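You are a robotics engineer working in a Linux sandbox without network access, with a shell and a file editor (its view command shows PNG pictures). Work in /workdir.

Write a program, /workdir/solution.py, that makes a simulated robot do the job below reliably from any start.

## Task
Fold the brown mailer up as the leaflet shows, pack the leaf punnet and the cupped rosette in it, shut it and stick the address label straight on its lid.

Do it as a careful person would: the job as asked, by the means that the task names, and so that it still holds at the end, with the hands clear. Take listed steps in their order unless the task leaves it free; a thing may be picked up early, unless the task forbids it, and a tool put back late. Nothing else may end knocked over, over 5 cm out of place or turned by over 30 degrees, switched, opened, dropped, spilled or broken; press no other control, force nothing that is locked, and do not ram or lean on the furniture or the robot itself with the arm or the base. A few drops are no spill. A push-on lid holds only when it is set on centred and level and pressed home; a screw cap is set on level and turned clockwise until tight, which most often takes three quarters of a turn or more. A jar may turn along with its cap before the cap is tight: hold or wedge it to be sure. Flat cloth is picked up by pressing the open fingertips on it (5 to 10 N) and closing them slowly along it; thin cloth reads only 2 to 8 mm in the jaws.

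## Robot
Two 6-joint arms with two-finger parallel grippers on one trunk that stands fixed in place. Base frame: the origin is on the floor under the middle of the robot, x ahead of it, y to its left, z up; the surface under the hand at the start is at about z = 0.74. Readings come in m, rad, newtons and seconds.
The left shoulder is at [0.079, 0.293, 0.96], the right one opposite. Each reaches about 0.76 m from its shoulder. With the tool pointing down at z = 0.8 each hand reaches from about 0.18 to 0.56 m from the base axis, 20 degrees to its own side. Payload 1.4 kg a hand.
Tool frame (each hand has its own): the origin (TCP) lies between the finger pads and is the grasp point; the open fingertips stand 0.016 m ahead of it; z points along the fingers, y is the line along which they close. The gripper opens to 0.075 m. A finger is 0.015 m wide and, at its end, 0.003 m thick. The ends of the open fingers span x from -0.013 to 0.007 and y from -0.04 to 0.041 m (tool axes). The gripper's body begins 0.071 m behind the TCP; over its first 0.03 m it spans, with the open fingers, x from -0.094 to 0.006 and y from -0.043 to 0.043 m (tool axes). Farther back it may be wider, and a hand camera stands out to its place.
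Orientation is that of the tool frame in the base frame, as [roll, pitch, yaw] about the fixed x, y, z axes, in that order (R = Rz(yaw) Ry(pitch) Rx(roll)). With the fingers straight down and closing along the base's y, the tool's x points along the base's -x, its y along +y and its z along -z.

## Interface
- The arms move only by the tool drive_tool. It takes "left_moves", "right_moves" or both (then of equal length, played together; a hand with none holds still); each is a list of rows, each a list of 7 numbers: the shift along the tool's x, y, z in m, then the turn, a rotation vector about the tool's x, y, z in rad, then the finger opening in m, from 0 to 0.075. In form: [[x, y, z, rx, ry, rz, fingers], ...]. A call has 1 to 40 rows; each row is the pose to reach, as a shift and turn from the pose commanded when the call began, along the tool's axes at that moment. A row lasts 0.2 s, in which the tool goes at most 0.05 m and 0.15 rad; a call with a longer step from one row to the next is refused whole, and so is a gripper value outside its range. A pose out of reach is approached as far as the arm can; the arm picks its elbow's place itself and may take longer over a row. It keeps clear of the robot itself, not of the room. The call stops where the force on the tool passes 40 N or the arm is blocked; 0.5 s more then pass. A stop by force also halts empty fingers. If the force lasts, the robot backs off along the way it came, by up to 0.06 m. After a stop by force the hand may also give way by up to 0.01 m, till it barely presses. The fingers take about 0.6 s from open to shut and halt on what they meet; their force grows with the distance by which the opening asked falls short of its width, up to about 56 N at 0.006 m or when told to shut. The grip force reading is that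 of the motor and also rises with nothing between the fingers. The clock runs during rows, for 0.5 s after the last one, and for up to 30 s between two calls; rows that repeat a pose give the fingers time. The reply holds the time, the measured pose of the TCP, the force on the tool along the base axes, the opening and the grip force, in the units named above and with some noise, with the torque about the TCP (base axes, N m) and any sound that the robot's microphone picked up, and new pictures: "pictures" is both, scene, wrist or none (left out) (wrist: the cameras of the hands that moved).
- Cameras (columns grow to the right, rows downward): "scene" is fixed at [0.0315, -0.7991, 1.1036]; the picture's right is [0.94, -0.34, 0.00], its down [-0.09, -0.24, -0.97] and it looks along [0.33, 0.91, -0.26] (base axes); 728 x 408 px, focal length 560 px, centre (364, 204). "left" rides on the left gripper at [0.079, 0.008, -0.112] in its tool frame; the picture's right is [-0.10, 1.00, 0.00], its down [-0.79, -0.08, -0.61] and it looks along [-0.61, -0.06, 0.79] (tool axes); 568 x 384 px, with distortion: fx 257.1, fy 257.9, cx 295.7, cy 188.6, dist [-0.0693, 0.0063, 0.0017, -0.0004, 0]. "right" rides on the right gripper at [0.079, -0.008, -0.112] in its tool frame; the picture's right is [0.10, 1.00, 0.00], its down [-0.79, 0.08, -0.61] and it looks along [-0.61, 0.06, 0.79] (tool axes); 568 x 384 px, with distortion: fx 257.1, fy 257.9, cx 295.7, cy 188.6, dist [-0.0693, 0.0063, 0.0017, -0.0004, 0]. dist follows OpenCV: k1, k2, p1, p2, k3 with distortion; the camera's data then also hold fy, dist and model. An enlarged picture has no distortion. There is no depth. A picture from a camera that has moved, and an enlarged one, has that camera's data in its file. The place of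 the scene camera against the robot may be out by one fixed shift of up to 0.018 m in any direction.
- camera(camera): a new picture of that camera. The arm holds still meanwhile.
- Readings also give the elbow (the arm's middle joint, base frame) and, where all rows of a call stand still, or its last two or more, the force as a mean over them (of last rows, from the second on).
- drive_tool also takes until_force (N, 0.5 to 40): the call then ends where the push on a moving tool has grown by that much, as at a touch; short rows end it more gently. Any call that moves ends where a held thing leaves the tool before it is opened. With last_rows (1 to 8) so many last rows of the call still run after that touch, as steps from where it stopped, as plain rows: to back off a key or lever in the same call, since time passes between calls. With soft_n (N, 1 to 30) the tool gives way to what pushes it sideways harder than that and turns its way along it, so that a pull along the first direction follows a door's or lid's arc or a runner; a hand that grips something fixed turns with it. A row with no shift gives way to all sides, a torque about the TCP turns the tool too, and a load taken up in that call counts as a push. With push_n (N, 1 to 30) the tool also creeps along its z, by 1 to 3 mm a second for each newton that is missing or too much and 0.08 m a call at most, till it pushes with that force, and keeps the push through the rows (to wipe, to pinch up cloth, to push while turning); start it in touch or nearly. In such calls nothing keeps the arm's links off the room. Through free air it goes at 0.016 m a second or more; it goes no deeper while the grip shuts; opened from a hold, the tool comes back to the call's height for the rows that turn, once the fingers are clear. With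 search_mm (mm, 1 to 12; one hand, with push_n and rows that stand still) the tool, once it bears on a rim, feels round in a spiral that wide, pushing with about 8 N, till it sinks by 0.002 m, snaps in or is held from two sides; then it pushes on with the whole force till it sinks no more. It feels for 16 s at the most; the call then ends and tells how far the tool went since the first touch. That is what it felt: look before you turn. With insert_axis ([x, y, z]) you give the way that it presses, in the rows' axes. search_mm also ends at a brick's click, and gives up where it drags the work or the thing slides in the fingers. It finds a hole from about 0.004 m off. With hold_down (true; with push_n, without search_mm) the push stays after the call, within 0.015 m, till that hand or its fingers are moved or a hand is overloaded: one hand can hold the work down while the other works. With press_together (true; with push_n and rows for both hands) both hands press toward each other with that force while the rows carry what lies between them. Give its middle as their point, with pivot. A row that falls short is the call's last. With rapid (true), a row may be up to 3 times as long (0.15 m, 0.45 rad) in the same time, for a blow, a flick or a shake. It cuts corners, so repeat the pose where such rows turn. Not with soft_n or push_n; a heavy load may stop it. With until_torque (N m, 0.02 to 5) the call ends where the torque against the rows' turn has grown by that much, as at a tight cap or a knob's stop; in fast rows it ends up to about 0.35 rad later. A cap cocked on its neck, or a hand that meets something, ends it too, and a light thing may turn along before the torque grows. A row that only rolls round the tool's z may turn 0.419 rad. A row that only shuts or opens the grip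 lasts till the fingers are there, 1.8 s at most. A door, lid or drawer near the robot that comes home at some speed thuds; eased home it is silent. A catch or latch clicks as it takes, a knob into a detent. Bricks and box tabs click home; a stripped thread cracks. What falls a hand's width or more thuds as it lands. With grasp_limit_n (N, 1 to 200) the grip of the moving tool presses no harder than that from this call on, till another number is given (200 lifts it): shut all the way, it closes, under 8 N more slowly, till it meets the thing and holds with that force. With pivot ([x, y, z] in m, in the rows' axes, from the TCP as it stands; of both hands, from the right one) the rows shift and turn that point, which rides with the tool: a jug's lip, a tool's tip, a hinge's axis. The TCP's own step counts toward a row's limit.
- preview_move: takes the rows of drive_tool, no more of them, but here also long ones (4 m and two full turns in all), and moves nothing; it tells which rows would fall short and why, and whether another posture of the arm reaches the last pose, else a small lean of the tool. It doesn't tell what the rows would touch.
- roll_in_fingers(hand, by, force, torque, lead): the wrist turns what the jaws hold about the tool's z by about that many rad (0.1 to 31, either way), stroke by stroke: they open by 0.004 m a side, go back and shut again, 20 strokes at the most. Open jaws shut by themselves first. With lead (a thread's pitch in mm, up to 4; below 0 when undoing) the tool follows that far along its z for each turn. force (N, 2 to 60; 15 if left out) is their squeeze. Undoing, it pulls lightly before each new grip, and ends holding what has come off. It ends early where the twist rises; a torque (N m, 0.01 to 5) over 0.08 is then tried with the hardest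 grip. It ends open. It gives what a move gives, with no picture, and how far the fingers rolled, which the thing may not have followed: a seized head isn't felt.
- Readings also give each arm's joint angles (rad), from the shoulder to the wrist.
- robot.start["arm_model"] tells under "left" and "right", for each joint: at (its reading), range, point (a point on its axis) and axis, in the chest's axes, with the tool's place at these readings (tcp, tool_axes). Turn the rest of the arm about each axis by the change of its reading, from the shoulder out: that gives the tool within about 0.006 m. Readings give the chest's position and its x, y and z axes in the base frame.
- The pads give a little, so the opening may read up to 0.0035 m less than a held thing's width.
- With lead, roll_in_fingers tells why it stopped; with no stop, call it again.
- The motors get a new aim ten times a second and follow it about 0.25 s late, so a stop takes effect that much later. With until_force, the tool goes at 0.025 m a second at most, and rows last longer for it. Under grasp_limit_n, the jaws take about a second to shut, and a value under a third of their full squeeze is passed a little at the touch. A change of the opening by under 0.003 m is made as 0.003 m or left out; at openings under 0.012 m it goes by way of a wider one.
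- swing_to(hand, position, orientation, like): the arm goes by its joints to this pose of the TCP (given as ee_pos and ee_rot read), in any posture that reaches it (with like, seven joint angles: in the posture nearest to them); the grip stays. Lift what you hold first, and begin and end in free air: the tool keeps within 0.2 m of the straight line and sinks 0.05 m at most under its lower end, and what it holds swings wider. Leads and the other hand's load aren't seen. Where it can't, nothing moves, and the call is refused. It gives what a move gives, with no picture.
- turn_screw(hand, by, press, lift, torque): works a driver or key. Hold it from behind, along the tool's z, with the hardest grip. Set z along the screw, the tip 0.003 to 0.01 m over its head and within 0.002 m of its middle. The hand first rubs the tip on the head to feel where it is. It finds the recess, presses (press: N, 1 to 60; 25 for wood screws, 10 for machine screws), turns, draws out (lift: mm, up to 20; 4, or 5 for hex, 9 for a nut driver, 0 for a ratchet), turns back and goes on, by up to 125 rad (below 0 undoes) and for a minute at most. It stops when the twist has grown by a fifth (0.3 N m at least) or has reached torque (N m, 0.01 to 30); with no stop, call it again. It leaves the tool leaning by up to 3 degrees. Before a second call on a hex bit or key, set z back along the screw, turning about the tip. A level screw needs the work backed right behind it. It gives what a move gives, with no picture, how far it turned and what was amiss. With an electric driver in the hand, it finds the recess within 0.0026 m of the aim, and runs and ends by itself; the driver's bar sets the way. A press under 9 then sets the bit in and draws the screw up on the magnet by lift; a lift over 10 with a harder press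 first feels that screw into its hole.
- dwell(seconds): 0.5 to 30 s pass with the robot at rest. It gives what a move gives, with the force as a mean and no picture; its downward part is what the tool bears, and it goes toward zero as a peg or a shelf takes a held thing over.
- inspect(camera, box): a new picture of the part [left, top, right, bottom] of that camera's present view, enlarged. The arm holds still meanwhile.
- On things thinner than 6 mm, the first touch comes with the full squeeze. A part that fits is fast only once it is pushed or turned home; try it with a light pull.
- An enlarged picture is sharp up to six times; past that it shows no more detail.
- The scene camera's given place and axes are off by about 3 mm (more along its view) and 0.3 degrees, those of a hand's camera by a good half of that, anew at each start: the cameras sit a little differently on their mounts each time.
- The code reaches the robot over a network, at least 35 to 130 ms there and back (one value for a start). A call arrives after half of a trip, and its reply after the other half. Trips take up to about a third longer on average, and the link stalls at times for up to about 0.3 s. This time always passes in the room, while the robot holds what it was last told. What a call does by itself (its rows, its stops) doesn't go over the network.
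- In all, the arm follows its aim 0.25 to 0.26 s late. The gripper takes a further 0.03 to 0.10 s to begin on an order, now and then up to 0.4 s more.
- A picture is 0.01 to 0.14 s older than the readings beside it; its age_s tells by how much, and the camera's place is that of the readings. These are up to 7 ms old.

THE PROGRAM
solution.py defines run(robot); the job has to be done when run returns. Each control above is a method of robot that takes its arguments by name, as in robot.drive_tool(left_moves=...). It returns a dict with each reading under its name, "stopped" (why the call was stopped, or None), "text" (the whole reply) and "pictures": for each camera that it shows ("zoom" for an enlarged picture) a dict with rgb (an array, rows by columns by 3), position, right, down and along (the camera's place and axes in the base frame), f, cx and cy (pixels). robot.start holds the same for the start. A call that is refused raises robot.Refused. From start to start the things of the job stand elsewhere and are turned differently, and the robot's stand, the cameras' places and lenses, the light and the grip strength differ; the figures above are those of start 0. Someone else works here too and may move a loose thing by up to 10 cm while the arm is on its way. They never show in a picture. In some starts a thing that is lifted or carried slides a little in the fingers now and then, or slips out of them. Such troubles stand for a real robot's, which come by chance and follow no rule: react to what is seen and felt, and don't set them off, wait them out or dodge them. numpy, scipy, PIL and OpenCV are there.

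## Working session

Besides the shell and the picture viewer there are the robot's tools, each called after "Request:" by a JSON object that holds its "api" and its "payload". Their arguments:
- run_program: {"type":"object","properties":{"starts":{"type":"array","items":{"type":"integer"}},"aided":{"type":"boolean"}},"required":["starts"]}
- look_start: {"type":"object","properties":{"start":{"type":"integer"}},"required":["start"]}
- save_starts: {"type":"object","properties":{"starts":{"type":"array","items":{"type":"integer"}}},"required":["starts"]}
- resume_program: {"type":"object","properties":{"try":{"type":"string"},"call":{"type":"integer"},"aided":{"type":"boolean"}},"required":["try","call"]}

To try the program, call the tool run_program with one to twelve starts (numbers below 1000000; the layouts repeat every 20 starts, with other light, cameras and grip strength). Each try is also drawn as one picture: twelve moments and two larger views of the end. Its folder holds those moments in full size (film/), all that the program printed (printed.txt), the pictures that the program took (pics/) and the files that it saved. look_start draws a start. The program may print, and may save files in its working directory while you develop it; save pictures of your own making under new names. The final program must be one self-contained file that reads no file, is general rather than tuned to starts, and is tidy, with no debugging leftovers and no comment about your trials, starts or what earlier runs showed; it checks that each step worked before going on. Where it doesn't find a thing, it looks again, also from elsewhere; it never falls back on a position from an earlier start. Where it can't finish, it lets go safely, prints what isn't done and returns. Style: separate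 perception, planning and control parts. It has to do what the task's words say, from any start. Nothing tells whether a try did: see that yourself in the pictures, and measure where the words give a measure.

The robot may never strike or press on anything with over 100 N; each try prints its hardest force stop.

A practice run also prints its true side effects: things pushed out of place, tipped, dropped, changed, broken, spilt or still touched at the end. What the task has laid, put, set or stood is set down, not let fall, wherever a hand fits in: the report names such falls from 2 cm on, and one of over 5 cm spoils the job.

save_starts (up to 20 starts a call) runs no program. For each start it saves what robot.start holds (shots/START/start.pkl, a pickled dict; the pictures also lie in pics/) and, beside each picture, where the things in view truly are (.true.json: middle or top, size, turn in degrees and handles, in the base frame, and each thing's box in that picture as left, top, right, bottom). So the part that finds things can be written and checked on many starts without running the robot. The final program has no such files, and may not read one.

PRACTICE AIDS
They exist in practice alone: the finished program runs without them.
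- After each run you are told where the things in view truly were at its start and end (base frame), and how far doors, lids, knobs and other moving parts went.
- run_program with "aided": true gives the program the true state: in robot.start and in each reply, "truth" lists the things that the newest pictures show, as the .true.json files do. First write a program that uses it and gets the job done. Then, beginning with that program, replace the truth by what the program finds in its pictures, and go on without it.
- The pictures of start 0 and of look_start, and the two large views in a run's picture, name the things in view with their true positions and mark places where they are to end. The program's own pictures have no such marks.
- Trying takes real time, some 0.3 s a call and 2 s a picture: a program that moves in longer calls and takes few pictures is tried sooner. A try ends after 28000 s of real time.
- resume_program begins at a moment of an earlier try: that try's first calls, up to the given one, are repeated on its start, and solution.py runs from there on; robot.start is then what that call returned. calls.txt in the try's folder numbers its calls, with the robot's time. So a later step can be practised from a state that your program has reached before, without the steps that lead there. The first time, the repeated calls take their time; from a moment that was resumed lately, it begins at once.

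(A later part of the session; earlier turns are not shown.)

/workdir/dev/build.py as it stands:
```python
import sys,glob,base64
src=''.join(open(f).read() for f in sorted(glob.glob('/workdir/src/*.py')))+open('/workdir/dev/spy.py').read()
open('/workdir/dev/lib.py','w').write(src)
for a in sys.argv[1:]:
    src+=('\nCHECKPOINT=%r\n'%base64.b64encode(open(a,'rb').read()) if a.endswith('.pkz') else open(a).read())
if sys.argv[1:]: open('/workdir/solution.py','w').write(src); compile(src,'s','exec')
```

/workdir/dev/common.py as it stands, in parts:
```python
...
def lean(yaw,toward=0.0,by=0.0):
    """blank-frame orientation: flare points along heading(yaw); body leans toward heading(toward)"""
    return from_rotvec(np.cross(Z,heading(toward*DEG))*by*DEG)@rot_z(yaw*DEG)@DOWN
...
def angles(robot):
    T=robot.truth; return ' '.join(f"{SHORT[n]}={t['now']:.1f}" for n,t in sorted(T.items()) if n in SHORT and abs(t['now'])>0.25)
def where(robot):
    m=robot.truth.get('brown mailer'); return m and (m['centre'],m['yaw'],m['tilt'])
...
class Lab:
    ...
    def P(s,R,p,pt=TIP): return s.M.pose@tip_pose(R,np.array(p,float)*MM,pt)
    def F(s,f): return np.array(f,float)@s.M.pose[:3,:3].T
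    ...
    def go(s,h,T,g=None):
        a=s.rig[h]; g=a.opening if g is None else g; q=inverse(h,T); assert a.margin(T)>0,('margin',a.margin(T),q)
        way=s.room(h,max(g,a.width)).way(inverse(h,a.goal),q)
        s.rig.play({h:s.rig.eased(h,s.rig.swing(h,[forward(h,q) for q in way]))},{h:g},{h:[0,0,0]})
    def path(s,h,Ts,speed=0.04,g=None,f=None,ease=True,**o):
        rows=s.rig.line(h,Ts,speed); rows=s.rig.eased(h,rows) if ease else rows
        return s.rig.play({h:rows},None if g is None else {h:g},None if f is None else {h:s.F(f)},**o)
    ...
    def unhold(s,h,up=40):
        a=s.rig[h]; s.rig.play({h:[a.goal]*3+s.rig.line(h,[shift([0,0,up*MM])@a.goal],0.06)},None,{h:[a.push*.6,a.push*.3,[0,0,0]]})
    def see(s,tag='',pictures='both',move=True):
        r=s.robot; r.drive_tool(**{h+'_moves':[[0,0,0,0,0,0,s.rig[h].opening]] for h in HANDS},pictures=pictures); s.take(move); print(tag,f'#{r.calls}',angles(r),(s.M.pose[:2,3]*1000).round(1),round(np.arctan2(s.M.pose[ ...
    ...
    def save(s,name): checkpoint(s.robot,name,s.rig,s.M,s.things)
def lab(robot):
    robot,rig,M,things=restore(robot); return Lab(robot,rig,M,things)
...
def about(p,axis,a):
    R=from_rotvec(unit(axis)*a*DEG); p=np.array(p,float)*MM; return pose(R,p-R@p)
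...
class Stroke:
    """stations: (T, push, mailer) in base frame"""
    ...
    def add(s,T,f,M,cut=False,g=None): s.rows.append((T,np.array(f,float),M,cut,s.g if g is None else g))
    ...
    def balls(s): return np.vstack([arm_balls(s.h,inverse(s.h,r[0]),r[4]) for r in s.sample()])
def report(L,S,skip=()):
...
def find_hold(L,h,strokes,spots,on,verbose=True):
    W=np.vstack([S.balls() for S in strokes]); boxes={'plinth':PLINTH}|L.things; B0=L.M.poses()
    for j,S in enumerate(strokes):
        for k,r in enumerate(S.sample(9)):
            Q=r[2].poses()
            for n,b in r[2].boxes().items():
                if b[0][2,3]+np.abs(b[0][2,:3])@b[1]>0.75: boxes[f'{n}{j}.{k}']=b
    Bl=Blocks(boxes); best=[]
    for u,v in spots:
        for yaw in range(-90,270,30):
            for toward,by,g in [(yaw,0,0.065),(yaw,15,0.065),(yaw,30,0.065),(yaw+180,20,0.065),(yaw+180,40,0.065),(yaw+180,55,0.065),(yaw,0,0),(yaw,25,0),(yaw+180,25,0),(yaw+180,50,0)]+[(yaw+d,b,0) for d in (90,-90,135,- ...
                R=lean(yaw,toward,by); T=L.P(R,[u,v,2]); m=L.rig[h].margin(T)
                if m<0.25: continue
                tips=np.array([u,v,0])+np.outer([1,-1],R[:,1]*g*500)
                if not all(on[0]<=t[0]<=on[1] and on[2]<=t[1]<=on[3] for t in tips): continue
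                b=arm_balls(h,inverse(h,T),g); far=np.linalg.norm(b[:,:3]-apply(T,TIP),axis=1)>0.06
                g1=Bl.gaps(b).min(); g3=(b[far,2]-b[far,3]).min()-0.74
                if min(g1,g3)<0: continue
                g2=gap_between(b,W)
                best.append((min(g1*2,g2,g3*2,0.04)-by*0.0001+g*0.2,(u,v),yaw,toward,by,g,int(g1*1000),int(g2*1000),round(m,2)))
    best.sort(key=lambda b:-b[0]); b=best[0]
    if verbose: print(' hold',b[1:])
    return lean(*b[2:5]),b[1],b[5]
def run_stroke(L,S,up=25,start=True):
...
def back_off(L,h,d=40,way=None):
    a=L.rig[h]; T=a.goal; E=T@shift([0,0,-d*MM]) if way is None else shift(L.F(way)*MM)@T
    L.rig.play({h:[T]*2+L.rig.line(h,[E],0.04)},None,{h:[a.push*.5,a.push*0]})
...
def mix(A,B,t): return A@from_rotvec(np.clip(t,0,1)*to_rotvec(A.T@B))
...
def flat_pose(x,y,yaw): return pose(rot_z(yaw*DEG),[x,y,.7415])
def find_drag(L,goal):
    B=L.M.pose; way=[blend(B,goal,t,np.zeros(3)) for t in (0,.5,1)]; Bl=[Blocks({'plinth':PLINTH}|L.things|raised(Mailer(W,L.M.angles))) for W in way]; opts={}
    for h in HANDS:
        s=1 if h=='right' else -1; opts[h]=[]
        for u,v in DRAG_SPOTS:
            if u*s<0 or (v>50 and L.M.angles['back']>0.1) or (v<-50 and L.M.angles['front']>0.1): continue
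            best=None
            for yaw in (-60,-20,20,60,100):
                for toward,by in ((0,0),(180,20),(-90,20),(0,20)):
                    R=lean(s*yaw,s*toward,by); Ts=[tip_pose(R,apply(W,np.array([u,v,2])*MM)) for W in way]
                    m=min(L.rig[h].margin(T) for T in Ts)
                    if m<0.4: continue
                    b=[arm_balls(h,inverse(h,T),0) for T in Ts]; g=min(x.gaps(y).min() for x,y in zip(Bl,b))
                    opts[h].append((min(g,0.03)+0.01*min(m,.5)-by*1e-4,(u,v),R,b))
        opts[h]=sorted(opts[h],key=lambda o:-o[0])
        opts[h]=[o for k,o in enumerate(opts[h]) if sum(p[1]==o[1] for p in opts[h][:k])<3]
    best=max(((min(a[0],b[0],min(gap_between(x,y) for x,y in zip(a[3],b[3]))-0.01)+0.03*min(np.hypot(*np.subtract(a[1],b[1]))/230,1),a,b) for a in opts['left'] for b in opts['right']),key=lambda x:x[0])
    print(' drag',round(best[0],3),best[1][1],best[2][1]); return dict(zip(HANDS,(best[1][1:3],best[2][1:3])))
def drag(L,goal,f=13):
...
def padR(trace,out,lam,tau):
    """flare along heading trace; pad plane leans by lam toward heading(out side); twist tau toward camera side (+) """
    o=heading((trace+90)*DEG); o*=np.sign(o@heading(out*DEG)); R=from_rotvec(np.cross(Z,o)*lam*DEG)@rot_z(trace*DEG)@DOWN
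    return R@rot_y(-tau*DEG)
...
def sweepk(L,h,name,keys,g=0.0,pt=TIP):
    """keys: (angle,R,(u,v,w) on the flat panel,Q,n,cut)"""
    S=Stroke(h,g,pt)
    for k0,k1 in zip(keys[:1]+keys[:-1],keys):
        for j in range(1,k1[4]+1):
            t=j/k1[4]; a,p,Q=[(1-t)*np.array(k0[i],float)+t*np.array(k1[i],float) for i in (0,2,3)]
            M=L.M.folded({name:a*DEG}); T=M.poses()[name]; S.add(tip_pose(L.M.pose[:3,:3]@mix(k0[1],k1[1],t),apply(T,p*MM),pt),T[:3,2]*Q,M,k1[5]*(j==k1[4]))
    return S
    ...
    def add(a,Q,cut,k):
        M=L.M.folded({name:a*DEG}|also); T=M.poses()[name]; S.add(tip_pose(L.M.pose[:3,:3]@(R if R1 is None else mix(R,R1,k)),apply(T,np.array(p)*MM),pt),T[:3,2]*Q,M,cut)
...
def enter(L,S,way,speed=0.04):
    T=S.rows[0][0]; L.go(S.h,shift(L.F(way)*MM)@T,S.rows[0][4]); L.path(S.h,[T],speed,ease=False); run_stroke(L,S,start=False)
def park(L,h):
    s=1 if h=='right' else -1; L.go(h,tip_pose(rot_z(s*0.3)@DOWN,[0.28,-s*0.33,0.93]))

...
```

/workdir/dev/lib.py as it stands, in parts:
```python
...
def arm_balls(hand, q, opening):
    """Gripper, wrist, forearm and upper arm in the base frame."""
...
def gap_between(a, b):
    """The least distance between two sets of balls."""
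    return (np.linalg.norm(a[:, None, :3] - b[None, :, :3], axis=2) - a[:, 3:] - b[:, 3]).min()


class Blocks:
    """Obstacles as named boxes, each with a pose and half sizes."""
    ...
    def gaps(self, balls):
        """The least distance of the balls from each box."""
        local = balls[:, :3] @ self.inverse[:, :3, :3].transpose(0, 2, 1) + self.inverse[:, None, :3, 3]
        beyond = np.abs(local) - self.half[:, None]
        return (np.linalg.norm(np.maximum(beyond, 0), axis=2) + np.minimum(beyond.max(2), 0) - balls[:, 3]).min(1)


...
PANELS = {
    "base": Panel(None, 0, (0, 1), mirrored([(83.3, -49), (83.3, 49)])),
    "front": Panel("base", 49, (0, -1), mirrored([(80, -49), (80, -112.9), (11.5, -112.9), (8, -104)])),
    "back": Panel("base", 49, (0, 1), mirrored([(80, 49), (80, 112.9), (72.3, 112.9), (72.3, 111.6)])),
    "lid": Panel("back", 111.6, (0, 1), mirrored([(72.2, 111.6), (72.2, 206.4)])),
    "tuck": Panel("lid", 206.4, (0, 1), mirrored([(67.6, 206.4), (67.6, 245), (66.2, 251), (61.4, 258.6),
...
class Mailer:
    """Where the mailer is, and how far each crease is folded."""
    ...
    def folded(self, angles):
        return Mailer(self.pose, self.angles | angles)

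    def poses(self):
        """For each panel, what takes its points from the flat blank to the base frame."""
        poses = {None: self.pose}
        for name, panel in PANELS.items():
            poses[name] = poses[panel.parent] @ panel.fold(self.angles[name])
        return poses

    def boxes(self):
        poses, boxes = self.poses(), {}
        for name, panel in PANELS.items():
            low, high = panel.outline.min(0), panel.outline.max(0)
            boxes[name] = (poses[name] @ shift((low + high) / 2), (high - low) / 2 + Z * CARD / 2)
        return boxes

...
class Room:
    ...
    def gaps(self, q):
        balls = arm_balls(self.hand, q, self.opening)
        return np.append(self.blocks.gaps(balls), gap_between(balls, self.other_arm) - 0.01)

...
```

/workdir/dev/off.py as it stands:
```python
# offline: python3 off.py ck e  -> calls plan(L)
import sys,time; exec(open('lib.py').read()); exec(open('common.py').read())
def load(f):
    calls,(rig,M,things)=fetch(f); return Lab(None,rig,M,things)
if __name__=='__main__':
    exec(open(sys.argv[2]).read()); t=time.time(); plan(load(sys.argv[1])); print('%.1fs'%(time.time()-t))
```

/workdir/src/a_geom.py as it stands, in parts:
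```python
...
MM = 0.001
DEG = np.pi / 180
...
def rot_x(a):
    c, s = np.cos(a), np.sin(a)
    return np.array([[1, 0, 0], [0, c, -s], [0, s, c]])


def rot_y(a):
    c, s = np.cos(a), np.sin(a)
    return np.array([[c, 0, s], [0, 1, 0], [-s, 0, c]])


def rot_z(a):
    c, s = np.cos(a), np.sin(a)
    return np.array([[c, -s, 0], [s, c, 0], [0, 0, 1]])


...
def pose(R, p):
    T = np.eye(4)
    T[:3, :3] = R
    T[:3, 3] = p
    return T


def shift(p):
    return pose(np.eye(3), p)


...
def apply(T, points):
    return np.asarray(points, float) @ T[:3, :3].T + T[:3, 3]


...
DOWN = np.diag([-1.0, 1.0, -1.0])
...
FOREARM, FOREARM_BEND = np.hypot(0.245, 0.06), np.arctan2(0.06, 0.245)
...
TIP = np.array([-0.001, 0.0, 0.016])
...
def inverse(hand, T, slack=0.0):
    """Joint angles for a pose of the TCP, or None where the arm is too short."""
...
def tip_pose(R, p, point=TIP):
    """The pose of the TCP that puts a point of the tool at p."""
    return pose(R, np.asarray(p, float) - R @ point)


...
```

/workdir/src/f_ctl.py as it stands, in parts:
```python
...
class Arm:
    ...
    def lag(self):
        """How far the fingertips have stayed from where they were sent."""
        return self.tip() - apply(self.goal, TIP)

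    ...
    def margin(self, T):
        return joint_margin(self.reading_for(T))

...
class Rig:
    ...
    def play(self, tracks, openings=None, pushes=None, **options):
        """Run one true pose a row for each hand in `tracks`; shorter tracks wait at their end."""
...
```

Request:
{"api": "resume_program", "payload": {"try": "027_start1", "call": 99, "aided": true}}

```text
start 1: the program crashed; ended at 288 s after 29 calls; force stops 1, the hardest at 40 N; side effects: post box left inner is still touched; picture: runs/029_start1/film.png
truly, at the start (base frame, m): brown mailer middle [0.282, -0.097, 0.741], turned -84.0 degrees; leaf punnet middle [0.357, 0.23, 0.76], turned -59.0 degrees; brown mailer inside top [0.286, -0.096, 0.743], turned -84.0 degrees; cupped rosette middle [0.442, 0.282, 0.763], turned -59.0 degrees; address label middle [0.419, -0.427, 0.815], turned -106.0 degrees; brown mailer right back ear middle [0.371, -0.189, 0.741], turned to 0.0 degrees (shut 90.0, open 0.0); brown mailer right outer wall middle [0.294, -0.211, 0.741], turned to -0.0 degrees (shut 90.0, open 0.0); brown mailer left inner wall middle [0.264, 0.086, 0.741], turned to -0.0 degrees (shut 90.0, open 0.0); brown mailer right wall top middle [0.298, -0.246, 0.741], turned to -0.0 degrees (shut 90.0, open 0.0); brown mailer left wall top middle [0.267, 0.052, 0.741], turned to -0.0 degrees (shut 90.0, open 0.0); brown mailer back wall middle [0.363, -0.088, 0.741], turned to -0.0 degrees (shut 90.0, open 0.0); brown mailer right inner wall middle [0.301, -0.28, 0.741], turned to -0.0 degrees (shut 90.0, open 0.0); brown mailer right lid wing middle [0.45, -0.175, 0.741], turned to 0.0 degrees (shut 90.0, open 0.0); brown mailer left outer wall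 middle [0.271, 0.018, 0.741], turned to -0.0 degrees (shut 90.0, open 0.0); brown mailer left back ear middle [0.351, 0.012, 0.741], turned to 0.0 degrees (shut 90.0, open 0.0); brown mailer right front ear middle [0.214, -0.206, 0.741], turned to -0.0 degrees (shut 90.0, open 0.0)
truly, at the end (base frame, m): brown mailer middle [0.369, -0.097, 0.742], turned -85.0 degrees; leaf punnet middle [0.357, 0.231, 0.76], turned -59.0 degrees; brown mailer inside top [0.373, -0.097, 0.743], turned -85.0 degrees; cupped rosette middle [0.443, 0.282, 0.763], turned -59.0 degrees; address label middle [0.419, -0.427, 0.815], turned -106.0 degrees; brown mailer left inner wall middle [0.353, 0.086, 0.741], turned to 0.1 degrees (shut 90.0, open 0.0); brown mailer left wall top middle [0.356, 0.052, 0.741], turned to -0.1 degrees (shut 90.0, open 0.0); brown mailer left outer wall middle [0.359, 0.017, 0.741], turned to -0.0 degrees (shut 90.0, open 0.0); brown mailer left back ear middle [0.434, 0.01, 0.758], turned to -1.3 degrees (shut 90.0, open 0.0); brown mailer right front ear middle [0.299, -0.205, 0.742], turned to 0.0 degrees (shut 90.0, open 0.0); brown mailer left front ear middle [0.282, -0.003, 0.742], turned to 0.5 degrees (shut 90.0, open 0.0); brown mailer front wall middle [0.289, -0.104, 0.742], turned to 1.1 degrees (shut 90.0, open 0.0); brown mailer right outer wall middle [0.379, -0.212, 0.742], turned to 0.1 degrees (shut 90.0, open 0.0); brown mailer right wall top middle [0.382, -0.247, 0.742], turned to -0.1 degrees (shut 90.0, open 0.0); small brown potting board middle [0.4, 0.257, 0.746], turned -59.0 degrees; brown mailer left lid wing middle [0.501, 0.009, 0.802], turned to 0.0 degrees (shut 90.0, open 0.0)
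truly, parts that move: brown mailer right back ear turns from 90 (shut) to 0 (open) degrees: 0 at the start, 0 to 0 on the way, 0 at the end; brown mailer right outer wall turns from 90 (shut) to 0 (open) degrees: -0 at the start, -0 to 0.1 on the way, 0.1 at the end; brown mailer left inner wall turns from 90 (shut) to 0 (open) degrees: -0 at the start, -0 to 0.2 on the way, 0.1 at the end; brown mailer right wall top turns from 90 (shut) to 0 (open) degrees: -0 at the start, -0.1 to 0.5 on the way, -0.1 at the end; brown mailer left wall top turns from 90 (shut) to 0 (open) degrees: -0 at the start, -0.1 to -0 on the way, -0.1 at the end; brown mailer back wall turns from 90 (shut) to 0 (open) degrees: -0 at the start, -0 to 33.7 on the way, 33.7 at the end; brown mailer right inner wall turns from 90 (shut) to 0 (open) degrees: -0 at the start, -0 to 0.1 on the way, 0.1 at the end; brown mailer right lid wing turns from 90 (shut) to 0 (open) degrees: 0 at the start, 0 to 1.3 on the way, 1.3 at the end
 on the tool passed its limit at 40 N (the readings are from after the stop); the commanded pose is now the measured one []
 lag [array([-10.1,   4.4,  -0.5]), array([-5.5,  0.7,  0.3])] [array([-9.4,  4.3, 15. ]), array([-8.1,  1.8, 15.5])]
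dragged #108 B=33.6 lbe=-1.4 lfe=0.5 [365.9 -97. ] -86.6 0
 stroke margin 0.33 {'front': -5}
 hold ((-45, 0), 30, 165, 45, 0, 29, 43, np.float64(0.78))
held #112 B=33.6 lbe=-1.3 lfe=0.5 [365.9 -98. ] -86.6 0
checkpoint held call 112
 stroke margin 0.32 {'front': -5}
   [  46.3 -123.4    1.1] [  45. -121.   -1.] [-1.2 -0.9 10.8]
   [  48.8 -118.5    1.5] [  45. -113.   -1.] [ 1.7 -7.3  6.9]
   [  49.1 -118.1    4.6] [  45. -112.    8.] [ 1.6 -5.9 -2.9] B=33.6 F=2.4 lbe=-1.3 lfe=0.5 ([0.366, -0.098, 0.741], -87.0, 0)
   [ 35.6 -55.4  29.2] [  45. -112.    8.] [-0.9 -0.   0.4] B=33.7 F=1.1 lbe=-1.3 lfe=0.5 ([0.369, -0.097, 0.741], -85.0, 0)
   [ 38.3 -57.1  49.2] [  45. -103.   30.] [-0.1 -0.4 -2.6] B=33.7 F=1.1 lbe=-1.3 lfe=0.5 ([0.369, -0.097, 0.741], -85.0, 0)
   [ 48.7 -17.7  40.7] [ 46. -38.  38.] [-0.2 -2.5  0. ] B=33.7 F=1.1 lbe=-1.3 lfe=0.5 rw=1.3 ([0.369, -0.097, 0.741], -85.0, 0)
   [ 47.5 -90.6  28.3] [ 45. -90.  30.] [-1.5  2.8  0.6]
released #124 B=33.7 F=1.1 lbe=-1.3 lfe=0.5 [368.9 -97.1] -85.2 0
checkpoint f1 call 124
 stroke margin 0.14 {'back': -1, 'lid': 0, 'right back ear': 6, 'right wing': -9}
 hold ((-190, 0), 120, 120, 0, 0, 27, 177, np.float64(0.92))
held #128 F=1.1 lbe=-1.3 lfe=0.5 [368.9 -97.1] -85.2 0
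 stroke margin 0.14 {'back': -1, 'lid': 0, 'right back ear': 6, 'right wing': -9}
Traceback (most recent call last):
  File "solution.py", line 1114, in run
    enter(L,backfold(L),(45,0,10)); back_off(L,h,way=(55,10,20)); L.see('released'); L.save('b2')
    ~~~~~^^^^^^^^^^^^^^^^^^^^^^^^^
  File "solution.py", line 1088, in enter
    T=S.rows[0][0]; L.go(S.h,shift(L.F(way)*MM)@T,S.rows[0][4]); L.path(S.h,[T],speed,ease=False); run_stroke(L,S,start=False)
                    ~~~~^^^^^^^^^^^^^^^^^^^^^^^^^^^^^^^^^^^^^^^
  File "solution.py", line 896, in go
    a=s.rig[h]; g=a.opening if g is None else g; q=inverse(h,T); assert a.margin(T)>0,('margin',a.margin(T),q)
                                                                        ^^^^^^^^^^^^^
AssertionError: ('margin', -1.0, None)
```

```bash
cd /workdir; head -3 runs/029_start1/printed.txt; sed -n 98,114p runs/029_start1/calls.txt | cut -c1-220; ls runs/029_start1 runs/029_start1/pics | head -60
```

```text
 drag 0.065 (-50, 0) (180, 0)
  !! 104 stopped in row 3 (left hand): the force on the tool passed its limit at 40 N (the readings are from after the stop); the commanded pose is now the measured one []
 lag [array([-10.1,   4.4,  -0.5]), array([-5.5,  0.7,  0.3])] [array([-9.4,  4.3, 15. ]), array([-8.1,  1.8, 15.5])]
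98 217.0 s drive_tool
99 217.8 s drive_tool
100 219.9 s drive_tool
101 222.9 s drive_tool
102 225.6 s drive_tool
103 227.7 s drive_tool
104 228.9 s drive_tool
105 231.8 s drive_tool
106 234.2 s drive_tool
107 236.8 s drive_tool
108 237.6 s drive_tool
109 243.4 s drive_tool
110 245.7 s drive_tool
111 247.3 s drive_tool
112 248.1 s drive_tool
113 251.6 s drive_tool
114 253.8 s drive_tool
runs/029_start1:
calls.txt
ck_f1.pkz
ck_held.pkz
film
film.png
pics
printed.txt
solution.py

runs/029_start1/pics:
137_left.json
137_left.png
137_right.json
137_right.png
137_scene.json
137_scene.png
147_left.json
147_left.png
147_right.json
147_right.png
147_scene.json
147_scene.png
151_left.json
151_left.png
151_right.json
151_right.png
151_scene.json
151_scene.png
156_right.json
156_right.png
156_scene.json
156_scene.png
157_right.json
157_right.png
157_scene.json
157_scene.png
158_right.json
158_right.png
158_scene.json
158_scene.png
159_right.json
159_right.png
159_scene.json
159_scene.png
163_left.json
163_left.png
163_right.json
163_right.png
163_scene.json
163_scene.png
167_left.json
167_left.png
167_right.json
167_right.png
167_scene.json
167_scene.png
```

View /workdir/runs/029_start1/film.png

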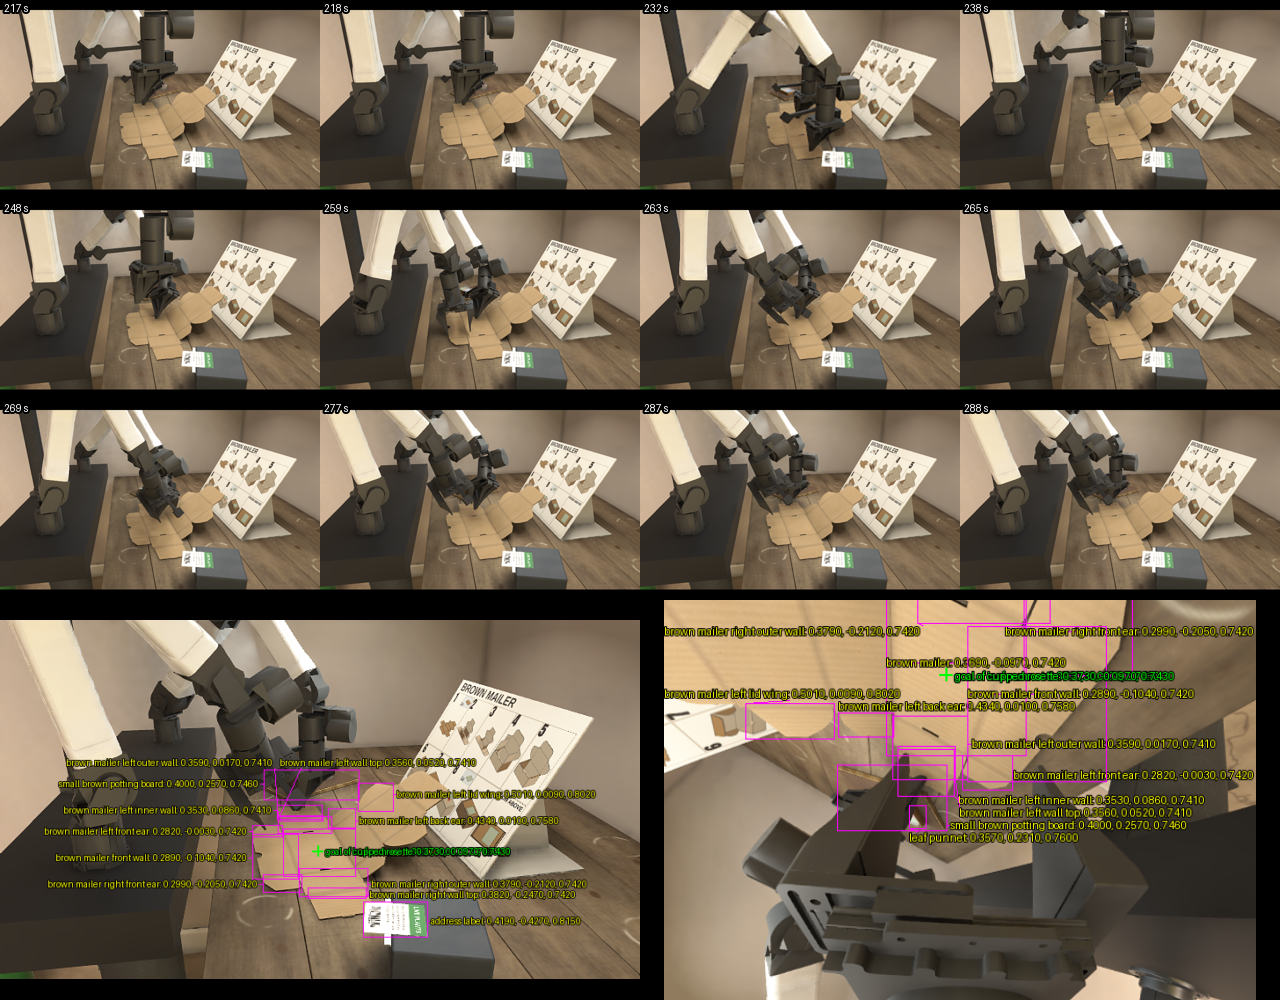

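```bash
cd /workdir
cat >> dev/common.py <<'E'

def follow(L,h,name,keys,M=None):
    """keys: (angle,R,(u,v,w) on the flat panel,tool point mm rel. TIP (x,side,back),(C,Q),g mm,n,cut); R in level box frame"""
    S=Stroke(h,keys[0][5]*MM,TIP); M0=M or L.M; P=PANELS[name]
    for k0,k1 in zip(keys[:1]+keys[:-1],keys):
        for j in range(1,k1[6]+1):
            t=j/k1[6]; a,p,c,F,g=[(1-t)*np.array(k0[i],float)+t*np.array(k1[i],float) for i in (0,2,3,4,5)]
            M=M0.folded({name:a*DEG}); T=M.poses()[name]; pt=TIP+np.array([c[0],c[1]*g/2,-c[2]])*MM
            S.add(tip_pose(L.M.pose[:3,:3]@mix(k0[1],k1[1],t),apply(T,p*MM),pt),T[:3,:3]@(Z*F[1]-P.outward*F[0]),M,k1[7]*(j==k1[6]),g*MM)
    return S
def bend(S): return round(min(inverse(S.h,r[0])[2] if inverse(S.h,r[0]) is not None else 0 for r in S.rows)-FOREARM_BEND,2)
def vhold(L,h,u0,al,b=14,sig=30,g=0.075):
    s=1 if h=='left' else -1; al*=DEG; d=-b*np.cos(al)+np.sqrt((g*1000+2.5)**2-(b*np.sin(al))**2); psi=np.arctan2(d*np.sin(al),b+d*np.cos(al))
    R=rot_x(-psi)@rot_y(-s*sig*DEG)@rot_z(0 if s>0 else np.pi)@DOWN; pt=TIP+[0.004,np.sign(R[1,1])*(g/2+0.0012),0]
    return L.P(R,[u0,49+b,1.5],pt),Mailer(L.M.pose@about((0,49,0),-X,al/DEG),L.M.angles|{'back':al})
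E
cat > dev/e12.py <<'E'
PICS='both'
def front(L,M):
    R=padR(180,270,20,15); R2=padR(180,270,5,20); sd=-np.sign(R[1,1]); E=(45,-112.9,-1.5)
    S=follow(L,'right','front',[(0,R,(45,-130,-10),(0,sd,22),(0,0),50,1,0),(0,R,E,(0,sd,22),(3,1),50,5,0),(0,R,E,(0,sd,22),(3,2),50,2,2),(30,R,E,(0,sd,22),(2.5,3.5),50,6,2),(70,R,E,(0,sd,22),(0,3.5),36,6,0),(100,R2,E,(0,sd,18),(0,3.5),24,5,0),(100,R2,E,(0,sd,18),(0,3.5),24,1,2),(70,R,E,(0,sd,22),(0,1),36,5,0),(30,R,E,(0,sd,22),(0,0),50,6,0)],M)
    return S
def plan(L):
    print(L.M.pose[:2,3],L.M.angles['back']/DEG)
    for al in (20,28):
      for sig in (20,35):
        T,M=vhold(L,'left',-45,al,sig=sig); S=front(L,M); report(L,S); q=inverse('left',T); b=arm_balls('left',q,.075)
        print(al,sig,bend(S),L.rig['left'].margin(T),q[2]-FOREARM_BEND,gap_between(b,S.balls()),{n:int(x*1000) for n,x in zip(PANELS,Blocks(M.boxes()).gaps(b)) if x<0.01},Blocks(L.things).gaps(b))
def run(robot):
    L=lab(robot); robot,rig=L.robot,L.rig; h='right'
    if rig['left'].push[2]<-1: L.unhold('left')
    park(L,'right'); L.see('start')
    T,M=vhold(L,'left',-45,25,sig=30); L.go('left',shift([0,0,.045])@T,.075); L.path('left',[T],0.025)
    rig.play({'left':[T]*5},None,{'left':[[0,0,-24*k] for k in (.2,.45,.7,1,1)]}); flat=L.M; L.see('rocked',move=False); print(where(robot),rig['left'].lag()*1000)
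    S=front(L,M); L.M=M; L.go(h,shift([0,0,.035])@S.rows[0][0],.05); L.M=flat; L.path(h,[S.rows[0][0]]); run_stroke(L,S,start=False); back_off(L,h,way=(10,-10,55)); L.unhold('left',60); L.see('released'); L.save('f1')
E
cd dev; python3 build.py; python3 off.py ../runs/025_start1/ck_b100.pkz e12.py
```

```text
[ 0.29 -0.09] 0.0
 stroke margin 0.30 {'plinth': -42, 'front': -6}
20 20 2.15 0.7583556281117757 1.1933460994988407 -0.007394772631339188 {'base': 0, 'back': 0} [0.25 0.26 0.08 0.24]
 stroke margin 0.30 {'plinth': -42, 'front': -6}
20 35 2.15 0.8538587586352215 1.4982208908992156 0.010203113322585222 {'base': 0, 'back': 0} [0.28 0.29 0.04 0.24]
 stroke margin 0.35 {'plinth': -27, 'front': -5}
28 20 2.09 0.5800807127287941 1.0230567559205035 -0.007576266713591578 {'base': 0, 'back': 0} [0.25 0.26 0.09 0.21]
 stroke margin 0.35 {'plinth': -27, 'front': -5}
28 35 2.09 0.7756669081799115 1.358915294356734 0.0110069591298124 {'base': 0, 'back': 0} [0.28 0.29 0.05 0.21]
0.1s
```

```bash
cd /workdir; python3 - <<'E'
s=open('dev/common.py').read()
s=s.replace("if m<0.4: continue\n                    b=[arm_balls(h,inverse(h,T),0)","if m<0.25 or min(inverse(h,T)[2] for T in Ts)<FOREARM_BEND+1.15: continue\n                    b=[arm_balls(h,inverse(h,T),0)")
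s=s.replace("for toward,by in ((0,0),(180,20),(-90,20),(0,20)):","for toward,by in ((0,0),(-45,25),(-90,20),(0,20)):").replace("for yaw in (-60,-20,20,60,100):","for yaw in (100,140,180,220):").replace("R=lean(s*yaw,s*toward,by); Ts=[tip_pose(R,apply(W,np.array([u,v,2])*MM)) for W in way]","R=B[:3,:3]@lean(90+s*(yaw-90),90+s*(toward-90),by); Ts=[tip_pose(R,apply(W,np.array([u,v,2])*MM)) for W in way]").replace("for yaw in (100,140,180,220):","for yaw in (30,70,110,150,190,230):")
s=s.replace("if m<0.25: continue\n                tips","if m<0.25 or inverse(h,T)[2]<FOREARM_BEND+1.1: continue\n                tips")
open('dev/common.py','w').write(s)
s=open('dev/e12.py').read()
s=s.replace("R=padR(180,270,20,15); R2=padR(180,270,5,20)","R=padR(180,270,12,20); R2=padR(180,270,5,25)").replace("(45,-130,-10)","(45,-124,-8)")
s=s.replace("    print(L.M.pose[:2,3],L.M.angles['back']/DEG)\n","    L.M.angles['back']=0.6; find_drag(L,flat_pose(.33,-.095,-90)); L.M.pose=flat_pose(.325,-.095,-90)\n").replace("(20,28)","(28,)").replace("(20,35)","(35,42)")
s=s.replace("park(L,'right'); L.see('start')","L.see('start'); drag(L,flat_pose(.333,-.095,-90)); park(L,'right'); L.see('dragged'); L.save('dragged')").replace("-45,25,sig=30","-45,28,sig=38")
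open('dev/e12.py','w').write(s)
E
cat runs/025_start1/printed.txt | tail -8; cd dev; python3 off.py ../runs/025_start1/ck_b100.pkz e12.py
```

```text
   [ 94.2 179.4  11.9] [ 92. 193.  19.] [ 0.8  7.6 -0.6] B=3.3 L=2.5 rw=0.5 ([0.282, -0.086, 0.741], -95.0, 0)
   [ 95.3 181.2  10.7] [ 92. 193.  19.] [ 1.3  5.8 -0.7] B=2.8 L=2.5 rw=0.5 ([0.282, -0.086, 0.741], -95.0, 0)
   [ 96.8 178.4  31.7] [ 92. 189.  39.] [ 1.6  5.9 -1.7] B=8.9 L=5.8 rw=4.2 ([0.282, -0.086, 0.741], -95.0, 0)
   [ 96.7 167.6  61.4] [ 91. 173.  70.] [ 3.3  6.  -1.5] B=18.0 L=10.6 rw=9.7 ([0.282, -0.086, 0.741], -95.0, 0)
   [ 94.  140.6  97.5] [ 89. 137. 103.] [2.1 4.7 0.7] B=35.7 L=10.6 rw=8.8 ([0.282, -0.086, 0.741], -95.0, 0)
   [ 87.9  86.7 115.4] [ 84.  82. 117.] [0.5 4.7 0.6] B=59.8 L=10.1 rw=5.7 ([0.282, -0.086, 0.741], -95.0, 0)
   [ 82.6  33.6 121.6] [ 84.  29. 120.] [1.1 3.1 1.3] B=86.3 L=8.0 rw=3.2 ([0.282, -0.086, 0.741], -95.0, 0)
checkpoint b100 call 75
 drag 0.065 (-115, 0) (115, 0)
 stroke margin 0.41 {'front': -6}
28 35 2.0 0.7755455242927587 1.1640247989418855 0.016372022603966516 {'base': 0, 'back': 0} [0.28 0.29 0.06 0.18]
 stroke margin 0.41 {'front': -6}
28 42 2.0 0.6902788159061735 1.3197380479202545 0.028429046461744704 {'base': 0, 'back': 0} [0.29 0.3  0.05 0.18]
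0.4s
```

```bash
cd /workdir; python3 - <<'E'
s=open('dev/e12.py').read()
s=s.replace("L.see('start'); drag(L,flat_pose(.333,-.095,-90)); park(L,'right'); L.see('dragged'); L.save('dragged')","park(L,'right'); L.see('start')").replace("sig=38","sig=42")
s=s.replace("    L.M.angles['back']=0.6; find_drag(L,flat_pose(.33,-.095,-90)); L.M.pose=flat_pose(.325,-.095,-90)\n","")
open('dev/e12.py','w').write(s)
E
cd dev; python3 off.py ../runs/027_start1/ck_held.pkz e12.py; cd ..; python3 dev/build.py runs/027_start1/ck_held.pkz dev/common.py dev/e12.py
```

```text
 stroke margin 0.46 {'front': -6}
28 35 1.9 0.7826516607455924 1.1776272926301998 0.01637202260396641 {'base': 0, 'back': 0} [0.29 0.3  0.06 0.17]
 stroke margin 0.46 {'front': -6}
28 42 1.9 0.7024655811530938 1.3393316201918188 0.02842904646174494 {'base': 0, 'back': 0} [0.3  0.31 0.04 0.18]
0.1s
```

Request:
{"api": "resume_program", "payload": {"try": "027_start1", "call": 99, "aided": true}}

```text
start 1: the program ran to its end; ended at 258 s after 16 calls; force stops 0; side effects: none; picture: runs/030_start1/film.png
truly, at the start (base frame, m): brown mailer middle [0.282, -0.097, 0.741], turned -84.0 degrees; leaf punnet middle [0.357, 0.23, 0.76], turned -59.0 degrees; brown mailer inside top [0.286, -0.096, 0.743], turned -84.0 degrees; cupped rosette middle [0.442, 0.282, 0.763], turned -59.0 degrees; address label middle [0.419, -0.427, 0.815], turned -106.0 degrees; brown mailer right back ear middle [0.371, -0.189, 0.741], turned to 0.0 degrees (shut 90.0, open 0.0); brown mailer right outer wall middle [0.294, -0.211, 0.741], turned to -0.0 degrees (shut 90.0, open 0.0); brown mailer left inner wall middle [0.264, 0.086, 0.741], turned to -0.0 degrees (shut 90.0, open 0.0); brown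 mailer right wall top middle [0.298, -0.246, 0.741], turned to -0.0 degrees (shut 90.0, open 0.0); brown mailer left wall top middle [0.267, 0.052, 0.741], turned to -0.0 degrees (shut 90.0, open 0.0); brown mailer back wall middle [0.363, -0.088, 0.741], turned to -0.0 degrees (shut 90.0, open 0.0); brown mailer right inner wall middle [0.301, -0.28, 0.741], turned to -0.0 degrees (shut 90.0, open 0.0); brown mailer right lid wing middle [0.45, -0.175, 0.741], turned to 0.0 degrees (shut 90.0, open 0.0); brown mailer left outer wall middle [0.271, 0.018, 0.741], turned to -0.0 degrees (shut 90.0, open 0.0); brown mailer left back ear middle [0.351, 0.012, 0.741], turned to 0.0 degrees (shut 90.0, open 0.0); brown mailer right front ear middle [0.214, -0.206, 0.741], turned to -0.0 degrees (shut 90.0, open 0.0)
truly, at the end (base frame, m): brown mailer middle [0.346, -0.091, 0.766], turned -83.0 degrees; leaf punnet middle [0.357, 0.231, 0.76], turned -59.0 degrees; brown mailer inside top [0.35, -0.09, 0.765], turned -83.0 degrees; cupped rosette middle [0.443, 0.282, 0.763], turned -59.0 degrees; address label middle [0.419, -0.427, 0.815], turned -106.0 degrees; brown mailer right front ear middle [0.311, -0.197, 0.819], turned to 0.4 degrees (shut 90.0, open 0.0); brown mailer front wall middle [0.298, -0.096, 0.82], turned to 51.5 degrees (shut 90.0, open 0.0); brown mailer left front ear middle [0.287, 0.005, 0.819], turned to 0.6 degrees (shut 90.0, open 0.0); brown mailer left outer wall middle [0.333, 0.024, 0.766], turned to 1.1 degrees (shut 90.0, open 0.0); brown mailer back wall middle [0.42, -0.082, 0.742], turned to 28.8 degrees (shut 90.0, open 0.0); brown mailer left back ear middle [0.406, 0.019, 0.742], turned to 1.3 degrees (shut 90.0, open 0.0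); brown mailer left wall top middle [0.329, 0.058, 0.767], turned to -0.1 degrees (shut 90.0, open 0.0); brown mailer right outer wall middle [0.36, -0.205, 0.766], turned to 1.1 degrees (shut 90.0, open 0.0); brown mailer left inner wall middle [0.325, 0.092, 0.767], turned to 0.1 degrees (shut 90.0, open 0.0); brown mailer lid middle [0.498, -0.073, 0.742], turned to 0.7 degrees (shut 90.0, open 0.0); brown mailer left lid wing middle [0.487, 0.022, 0.742], turned to -0.0 degrees (shut 90.0, open 0.0)
truly, parts that move: brown mailer right back ear turns from 90 (shut) to 0 (open) degrees: 0 at the start, 0 to 0 on the way, 0 at the end; brown mailer right outer wall turns from 90 (shut) to 0 (open) degrees: -0 at the start, -0 to 2.9 on the way, 1.1 at the end; brown mailer left inner wall turns from 90 (shut) to 0 (open) degrees: -0 at the start, -0 to 0.2 on the way, 0.1 at the end; brown mailer right wall top turns from 90 (shut) to 0 (open) degrees: -0 at the start, -0 to 0.5 on the way, 0.5 at the end; brown mailer left wall top turns from 90 (shut) to 0 (open) degrees: -0 at the start, -0.1 to -0 on the way, -0.1 at the end; brown mailer back wall turns from 90 (shut) to 0 (open) degrees: -0 at the start, -0 to 33.4 on the way, 28.8 at the end; brown mailer right inner wall turns from 90 (shut) to 0 (open) degrees: -0 at the start, -0 to -0 on the way, 0 at the end; brown mailer right lid wing turns from 90 (shut) to 0 (open) degrees: 0 at the start, 0 to 0 on the way, 0 at the end
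start #102 B=33.4 lbe=-1.4 [341.9 -92.4] -85.8 0
rocked #106 B=28.5 lbe=1.4 lo=3.3 L=0.7 ro=1.1 [341.9 -92.4] -85.8 29
([0.344, -0.09, 0.765], -84.0, 29) [ 0.71 -0.74  1.75]
   [ 38.3 -68.4  57.8] [ 37. -66.  60.] [ 0.3 -5.8  1.3] B=28.7 F=3.1 lbe=1.3 lo=4.7 L=0.7 ro=2.4 rt=0.5 ([0.344, -0.09, 0.765], -84.0, 29)
   [ 38.5 -44.1  81.7] [ 37. -44.  84.] [ 0.5 -5.6  0. ] B=29.1 F=33.3 lbe=1.3 lo=4.8 L=0.7 ro=2.4 rt=0.5 ([0.345, -0.09, 0.765], -84.0, 29)
   [ 39.4 -11.8  76. ] [37. 14. 82.] [ 0.9 -8.2  2.4] B=28.5 F=100.1 lbe=1.3 lfe=-2.8 lo=3.2 L=0.7 rfe=-1.1 ro=2.8 rt=0.5 ([0.346, -0.091, 0.765], -83.0, 29)
   [ 38.7 -44.1  82.5] [ 37. -44.  84.] [0.8 1.8 0.4]
released #115 B=28.8 F=51.5 lbe=1.3 lfe=0.6 lo=1.1 L=0.7 rfe=0.4 ro=1.1 [341.9 -92.4] -85.8 29
checkpoint f1 call 115
```

```bash
cd /workdir
cat > dev/e13.py <<'E'
PICS='both'
def backfold(L):
    R0,R1=lean(70,-20,35),lean(35,0,25); A=(98,160,-6); B=(55,100,-3)
    S=sweepk(L,'right','back',[(22,R0,A,0,1,0),(100,R0,A,1.5,16,0),(125,R1,(85,150,-4),1.5,6,0),(140,R1,B,3,7,0),(168,R1,B,9,6,0),(168,R1,B,9,2,2),(140,R1,B,2,5,0),(125,R1,(85,150,-4),1,6,0),(100,R0,A,0,5,0),(66,R0,A,0,8,0)]); report(L,S)
    return S
def hold_chain(L,*S): return find_hold(L,'left',S,[(-u,v) for u in (145,170,190) for v in (0,)],(-207,-132,-38,38))
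def plan(L):
    S=backfold(L); print(bend(S),L.rig['right'].margin(shift(L.F((45,0,10))*MM)@S.rows[0][0])); hold_chain(L,S)
def run(robot):
    L=lab(robot); robot,rig=L.robot,L.rig; h='right'; park(L,h)
    R,p,g=hold_chain(L,backfold(L)); L.go('left',L.P(R,[*p,75]),g); L.path('left',[L.P(R,[p[0],p[1]+6,28]),L.P(R,[*p,2])],0.03)
    rig.play({'left':[rig['left'].goal]*5},None,{'left':[[0,0,-24*k] for k in (.2,.45,.7,1,1)]}); L.see('held'); L.save('held')
    enter(L,backfold(L),(45,0,10)); back_off(L,h,way=(55,10,20)); L.see('released'); L.save('b2')
E
cd dev; python3 off.py ../runs/030_start1/ck_f1.pkz e13.py; cd ..; python3 dev/build.py runs/030_start1/ck_f1.pkz dev/common.py dev/e13.py
```

```text
 stroke margin 0.91 {'back': -1, 'lid': 0, 'right back ear': 7, 'right wing': -8}
1.22 0.842449606894109
 hold ((-190, 0), 120, 120, 0, 0, 21, 179, np.float64(0.9))
0.5s
```

Request:
{"api": "resume_program", "payload": {"try": "030_start1", "call": 115, "aided": true}}

```text
start 1: the program ran to its end; ended at 299 s after 11 calls; force stops 0; side effects: post box left inner is still touched; picture: runs/031_start1/film.png
truly, at the start (base frame, m): brown mailer middle [0.282, -0.097, 0.741], turned -84.0 degrees; leaf punnet middle [0.357, 0.23, 0.76], turned -59.0 degrees; brown mailer inside top [0.286, -0.096, 0.743], turned -84.0 degrees; cupped rosette middle [0.442, 0.282, 0.763], turned -59.0 degrees; address label middle [0.419, -0.427, 0.815], turned -106.0 degrees; brown mailer right back ear middle [0.371, -0.189, 0.741], turned to 0.0 degrees (shut 90.0, open 0.0); brown mailer right outer wall middle [0.294, -0.211, 0.741], turned to -0.0 degrees (shut 90.0, open 0.0); brown mailer left inner wall middle [0.264, 0.086, 0.741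], turned to -0.0 degrees (shut 90.0, open 0.0); brown mailer right wall top middle [0.298, -0.246, 0.741], turned to -0.0 degrees (shut 90.0, open 0.0); brown mailer left wall top middle [0.267, 0.052, 0.741], turned to -0.0 degrees (shut 90.0, open 0.0); brown mailer back wall middle [0.363, -0.088, 0.741], turned to -0.0 degrees (shut 90.0, open 0.0); brown mailer right inner wall middle [0.301, -0.28, 0.741], turned to -0.0 degrees (shut 90.0, open 0.0); brown mailer right lid wing middle [0.45, -0.175, 0.741], turned to 0.0 degrees (shut 90.0, open 0.0); brown mailer left outer wall middle [0.271, 0.018, 0.741], turned to -0.0 degrees (shut 90.0, open 0.0); brown mailer left back ear middle [0.351, 0.012, 0.741], turned to 0.0 degrees (shut 90.0, open 0.0); brown mailer right front ear middle [0.214, -0.206, 0.741], turned to -0.0 degrees (shut 90.0, open 0.0)
truly, at the end (base frame, m): brown mailer middle [0.339, -0.091, 0.742], turned -83.0 degrees; leaf punnet middle [0.357, 0.231, 0.76], turned -59.0 degrees; brown mailer inside top [0.343, -0.09, 0.743], turned -83.0 degrees; cupped rosette middle [0.443, 0.282, 0.763], turned -59.0 degrees; address label middle [0.419, -0.427, 0.815], turned -106.0 degrees; brown mailer left inner wall middle [0.317, 0.092, 0.741], turned to 0.2 degrees (shut 90.0, open 0.0); brown mailer left wall top middle [0.321, 0.058, 0.741], turned to -0.2 degrees (shut 90.0, open 0.0); brown mailer left outer wall middle [0.325, 0.023, 0.742], turned to -0.0 degrees (shut 90.0, open 0.0); brown mailer right lid wing middle [0.481, -0.168, 0.814], turned to 24.9 degrees (shut 90.0, open 0.0); brown mailer left back ear middle [0.4, 0.018, 0.759], turned to 0.1 degrees (shut 90.0, open 0.0); brown mailer left front ear middle [0.26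, 0.002, 0.765], turned to 0.7 degrees (shut 90.0, open 0.0); brown mailer right back ear middle [0.423, -0.183, 0.759], turned to 0.0 degrees (shut 90.0, open 0.0); brown mailer left lid wing middle [0.465, 0.019, 0.807], turned to -0.0 degrees (shut 90.0, open 0.0); brown mailer right wall top middle [0.356, -0.24, 0.742], turned to 0.4 degrees (shut 90.0, open 0.0); brown mailer lid middle [0.476, -0.075, 0.807], turned to 0.2 degrees (shut 90.0, open 0.0); brown mailer right inner wall middle [0.36, -0.273, 0.742], turned to 0.0 degrees (shut 90.0, open 0.0)
truly, parts that move: brown mailer right back ear turns from 90 (shut) to 0 (open) degrees: 0 at the start, 0 to 0 on the way, 0 at the end; brown mailer right outer wall turns from 90 (shut) to 0 (open) degrees: -0 at the start, -0 to 2.9 on the way, 0.1 at the end; brown mailer left inner wall turns from 90 (shut) to 0 (open) degrees: -0 at the start, -0.1 to 0.4 on the way, 0.2 at the end; brown mailer right wall top turns from 90 (shut) to 0 (open) degrees: -0 at the start, -0 to 0.5 on the way, 0.4 at the end; brown mailer left wall top turns from 90 (shut) to 0 (open) degrees: -0 at the start, -0.5 to -0 on the way, -0.2 at the end; brown mailer back wall turns from 90 (shut) to 0 (open) degrees: -0 at the start, -0 to 36.2 on the way, 36.2 at the end; brown mailer right inner wall turns from 90 (shut) to 0 (open) degrees: -0 at the start, -0 to -0 on the way, 0 at the end; brown mailer right lid wing turns from 90 (shut) to 0 (open) degrees: 0 at the start, -19.1 to 24.9 on the way, 24.9 at the end
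 stroke margin 0.91 {'back': -1, 'lid': 0, 'right back ear': 7, 'right wing': -8}
 hold ((-190, 0), 120, 120, 0, 0, 21, 179, np.float64(0.9))
held #120 B=30.0 F=51.3 lbe=1.3 lfe=0.6 li=0.4 lo=-0.4 rfe=0.4 [338.9 -91. ] -83.2 0
checkpoint held call 120
 stroke margin 0.88 {'back': -1, 'lid': 0, 'right back ear': 7, 'right wing': -8}
   [ 63.8 -25.9   3.9] [55. -0. 14.] [ 2.6  1.1 11.2] B=36.2 F=50.5 rfe=0.4 rt=0.4 ([0.339, -0.091, 0.741], -83.0, 0)
   [98.7 97.1 99. ] [ 98. 100.  99.] [-0.6 -1.9  1. ]
released #126 lfe=0.7 rw=24.9 rt=0.4 [339. -91.] -83.3 0
checkpoint b2 call 126
```

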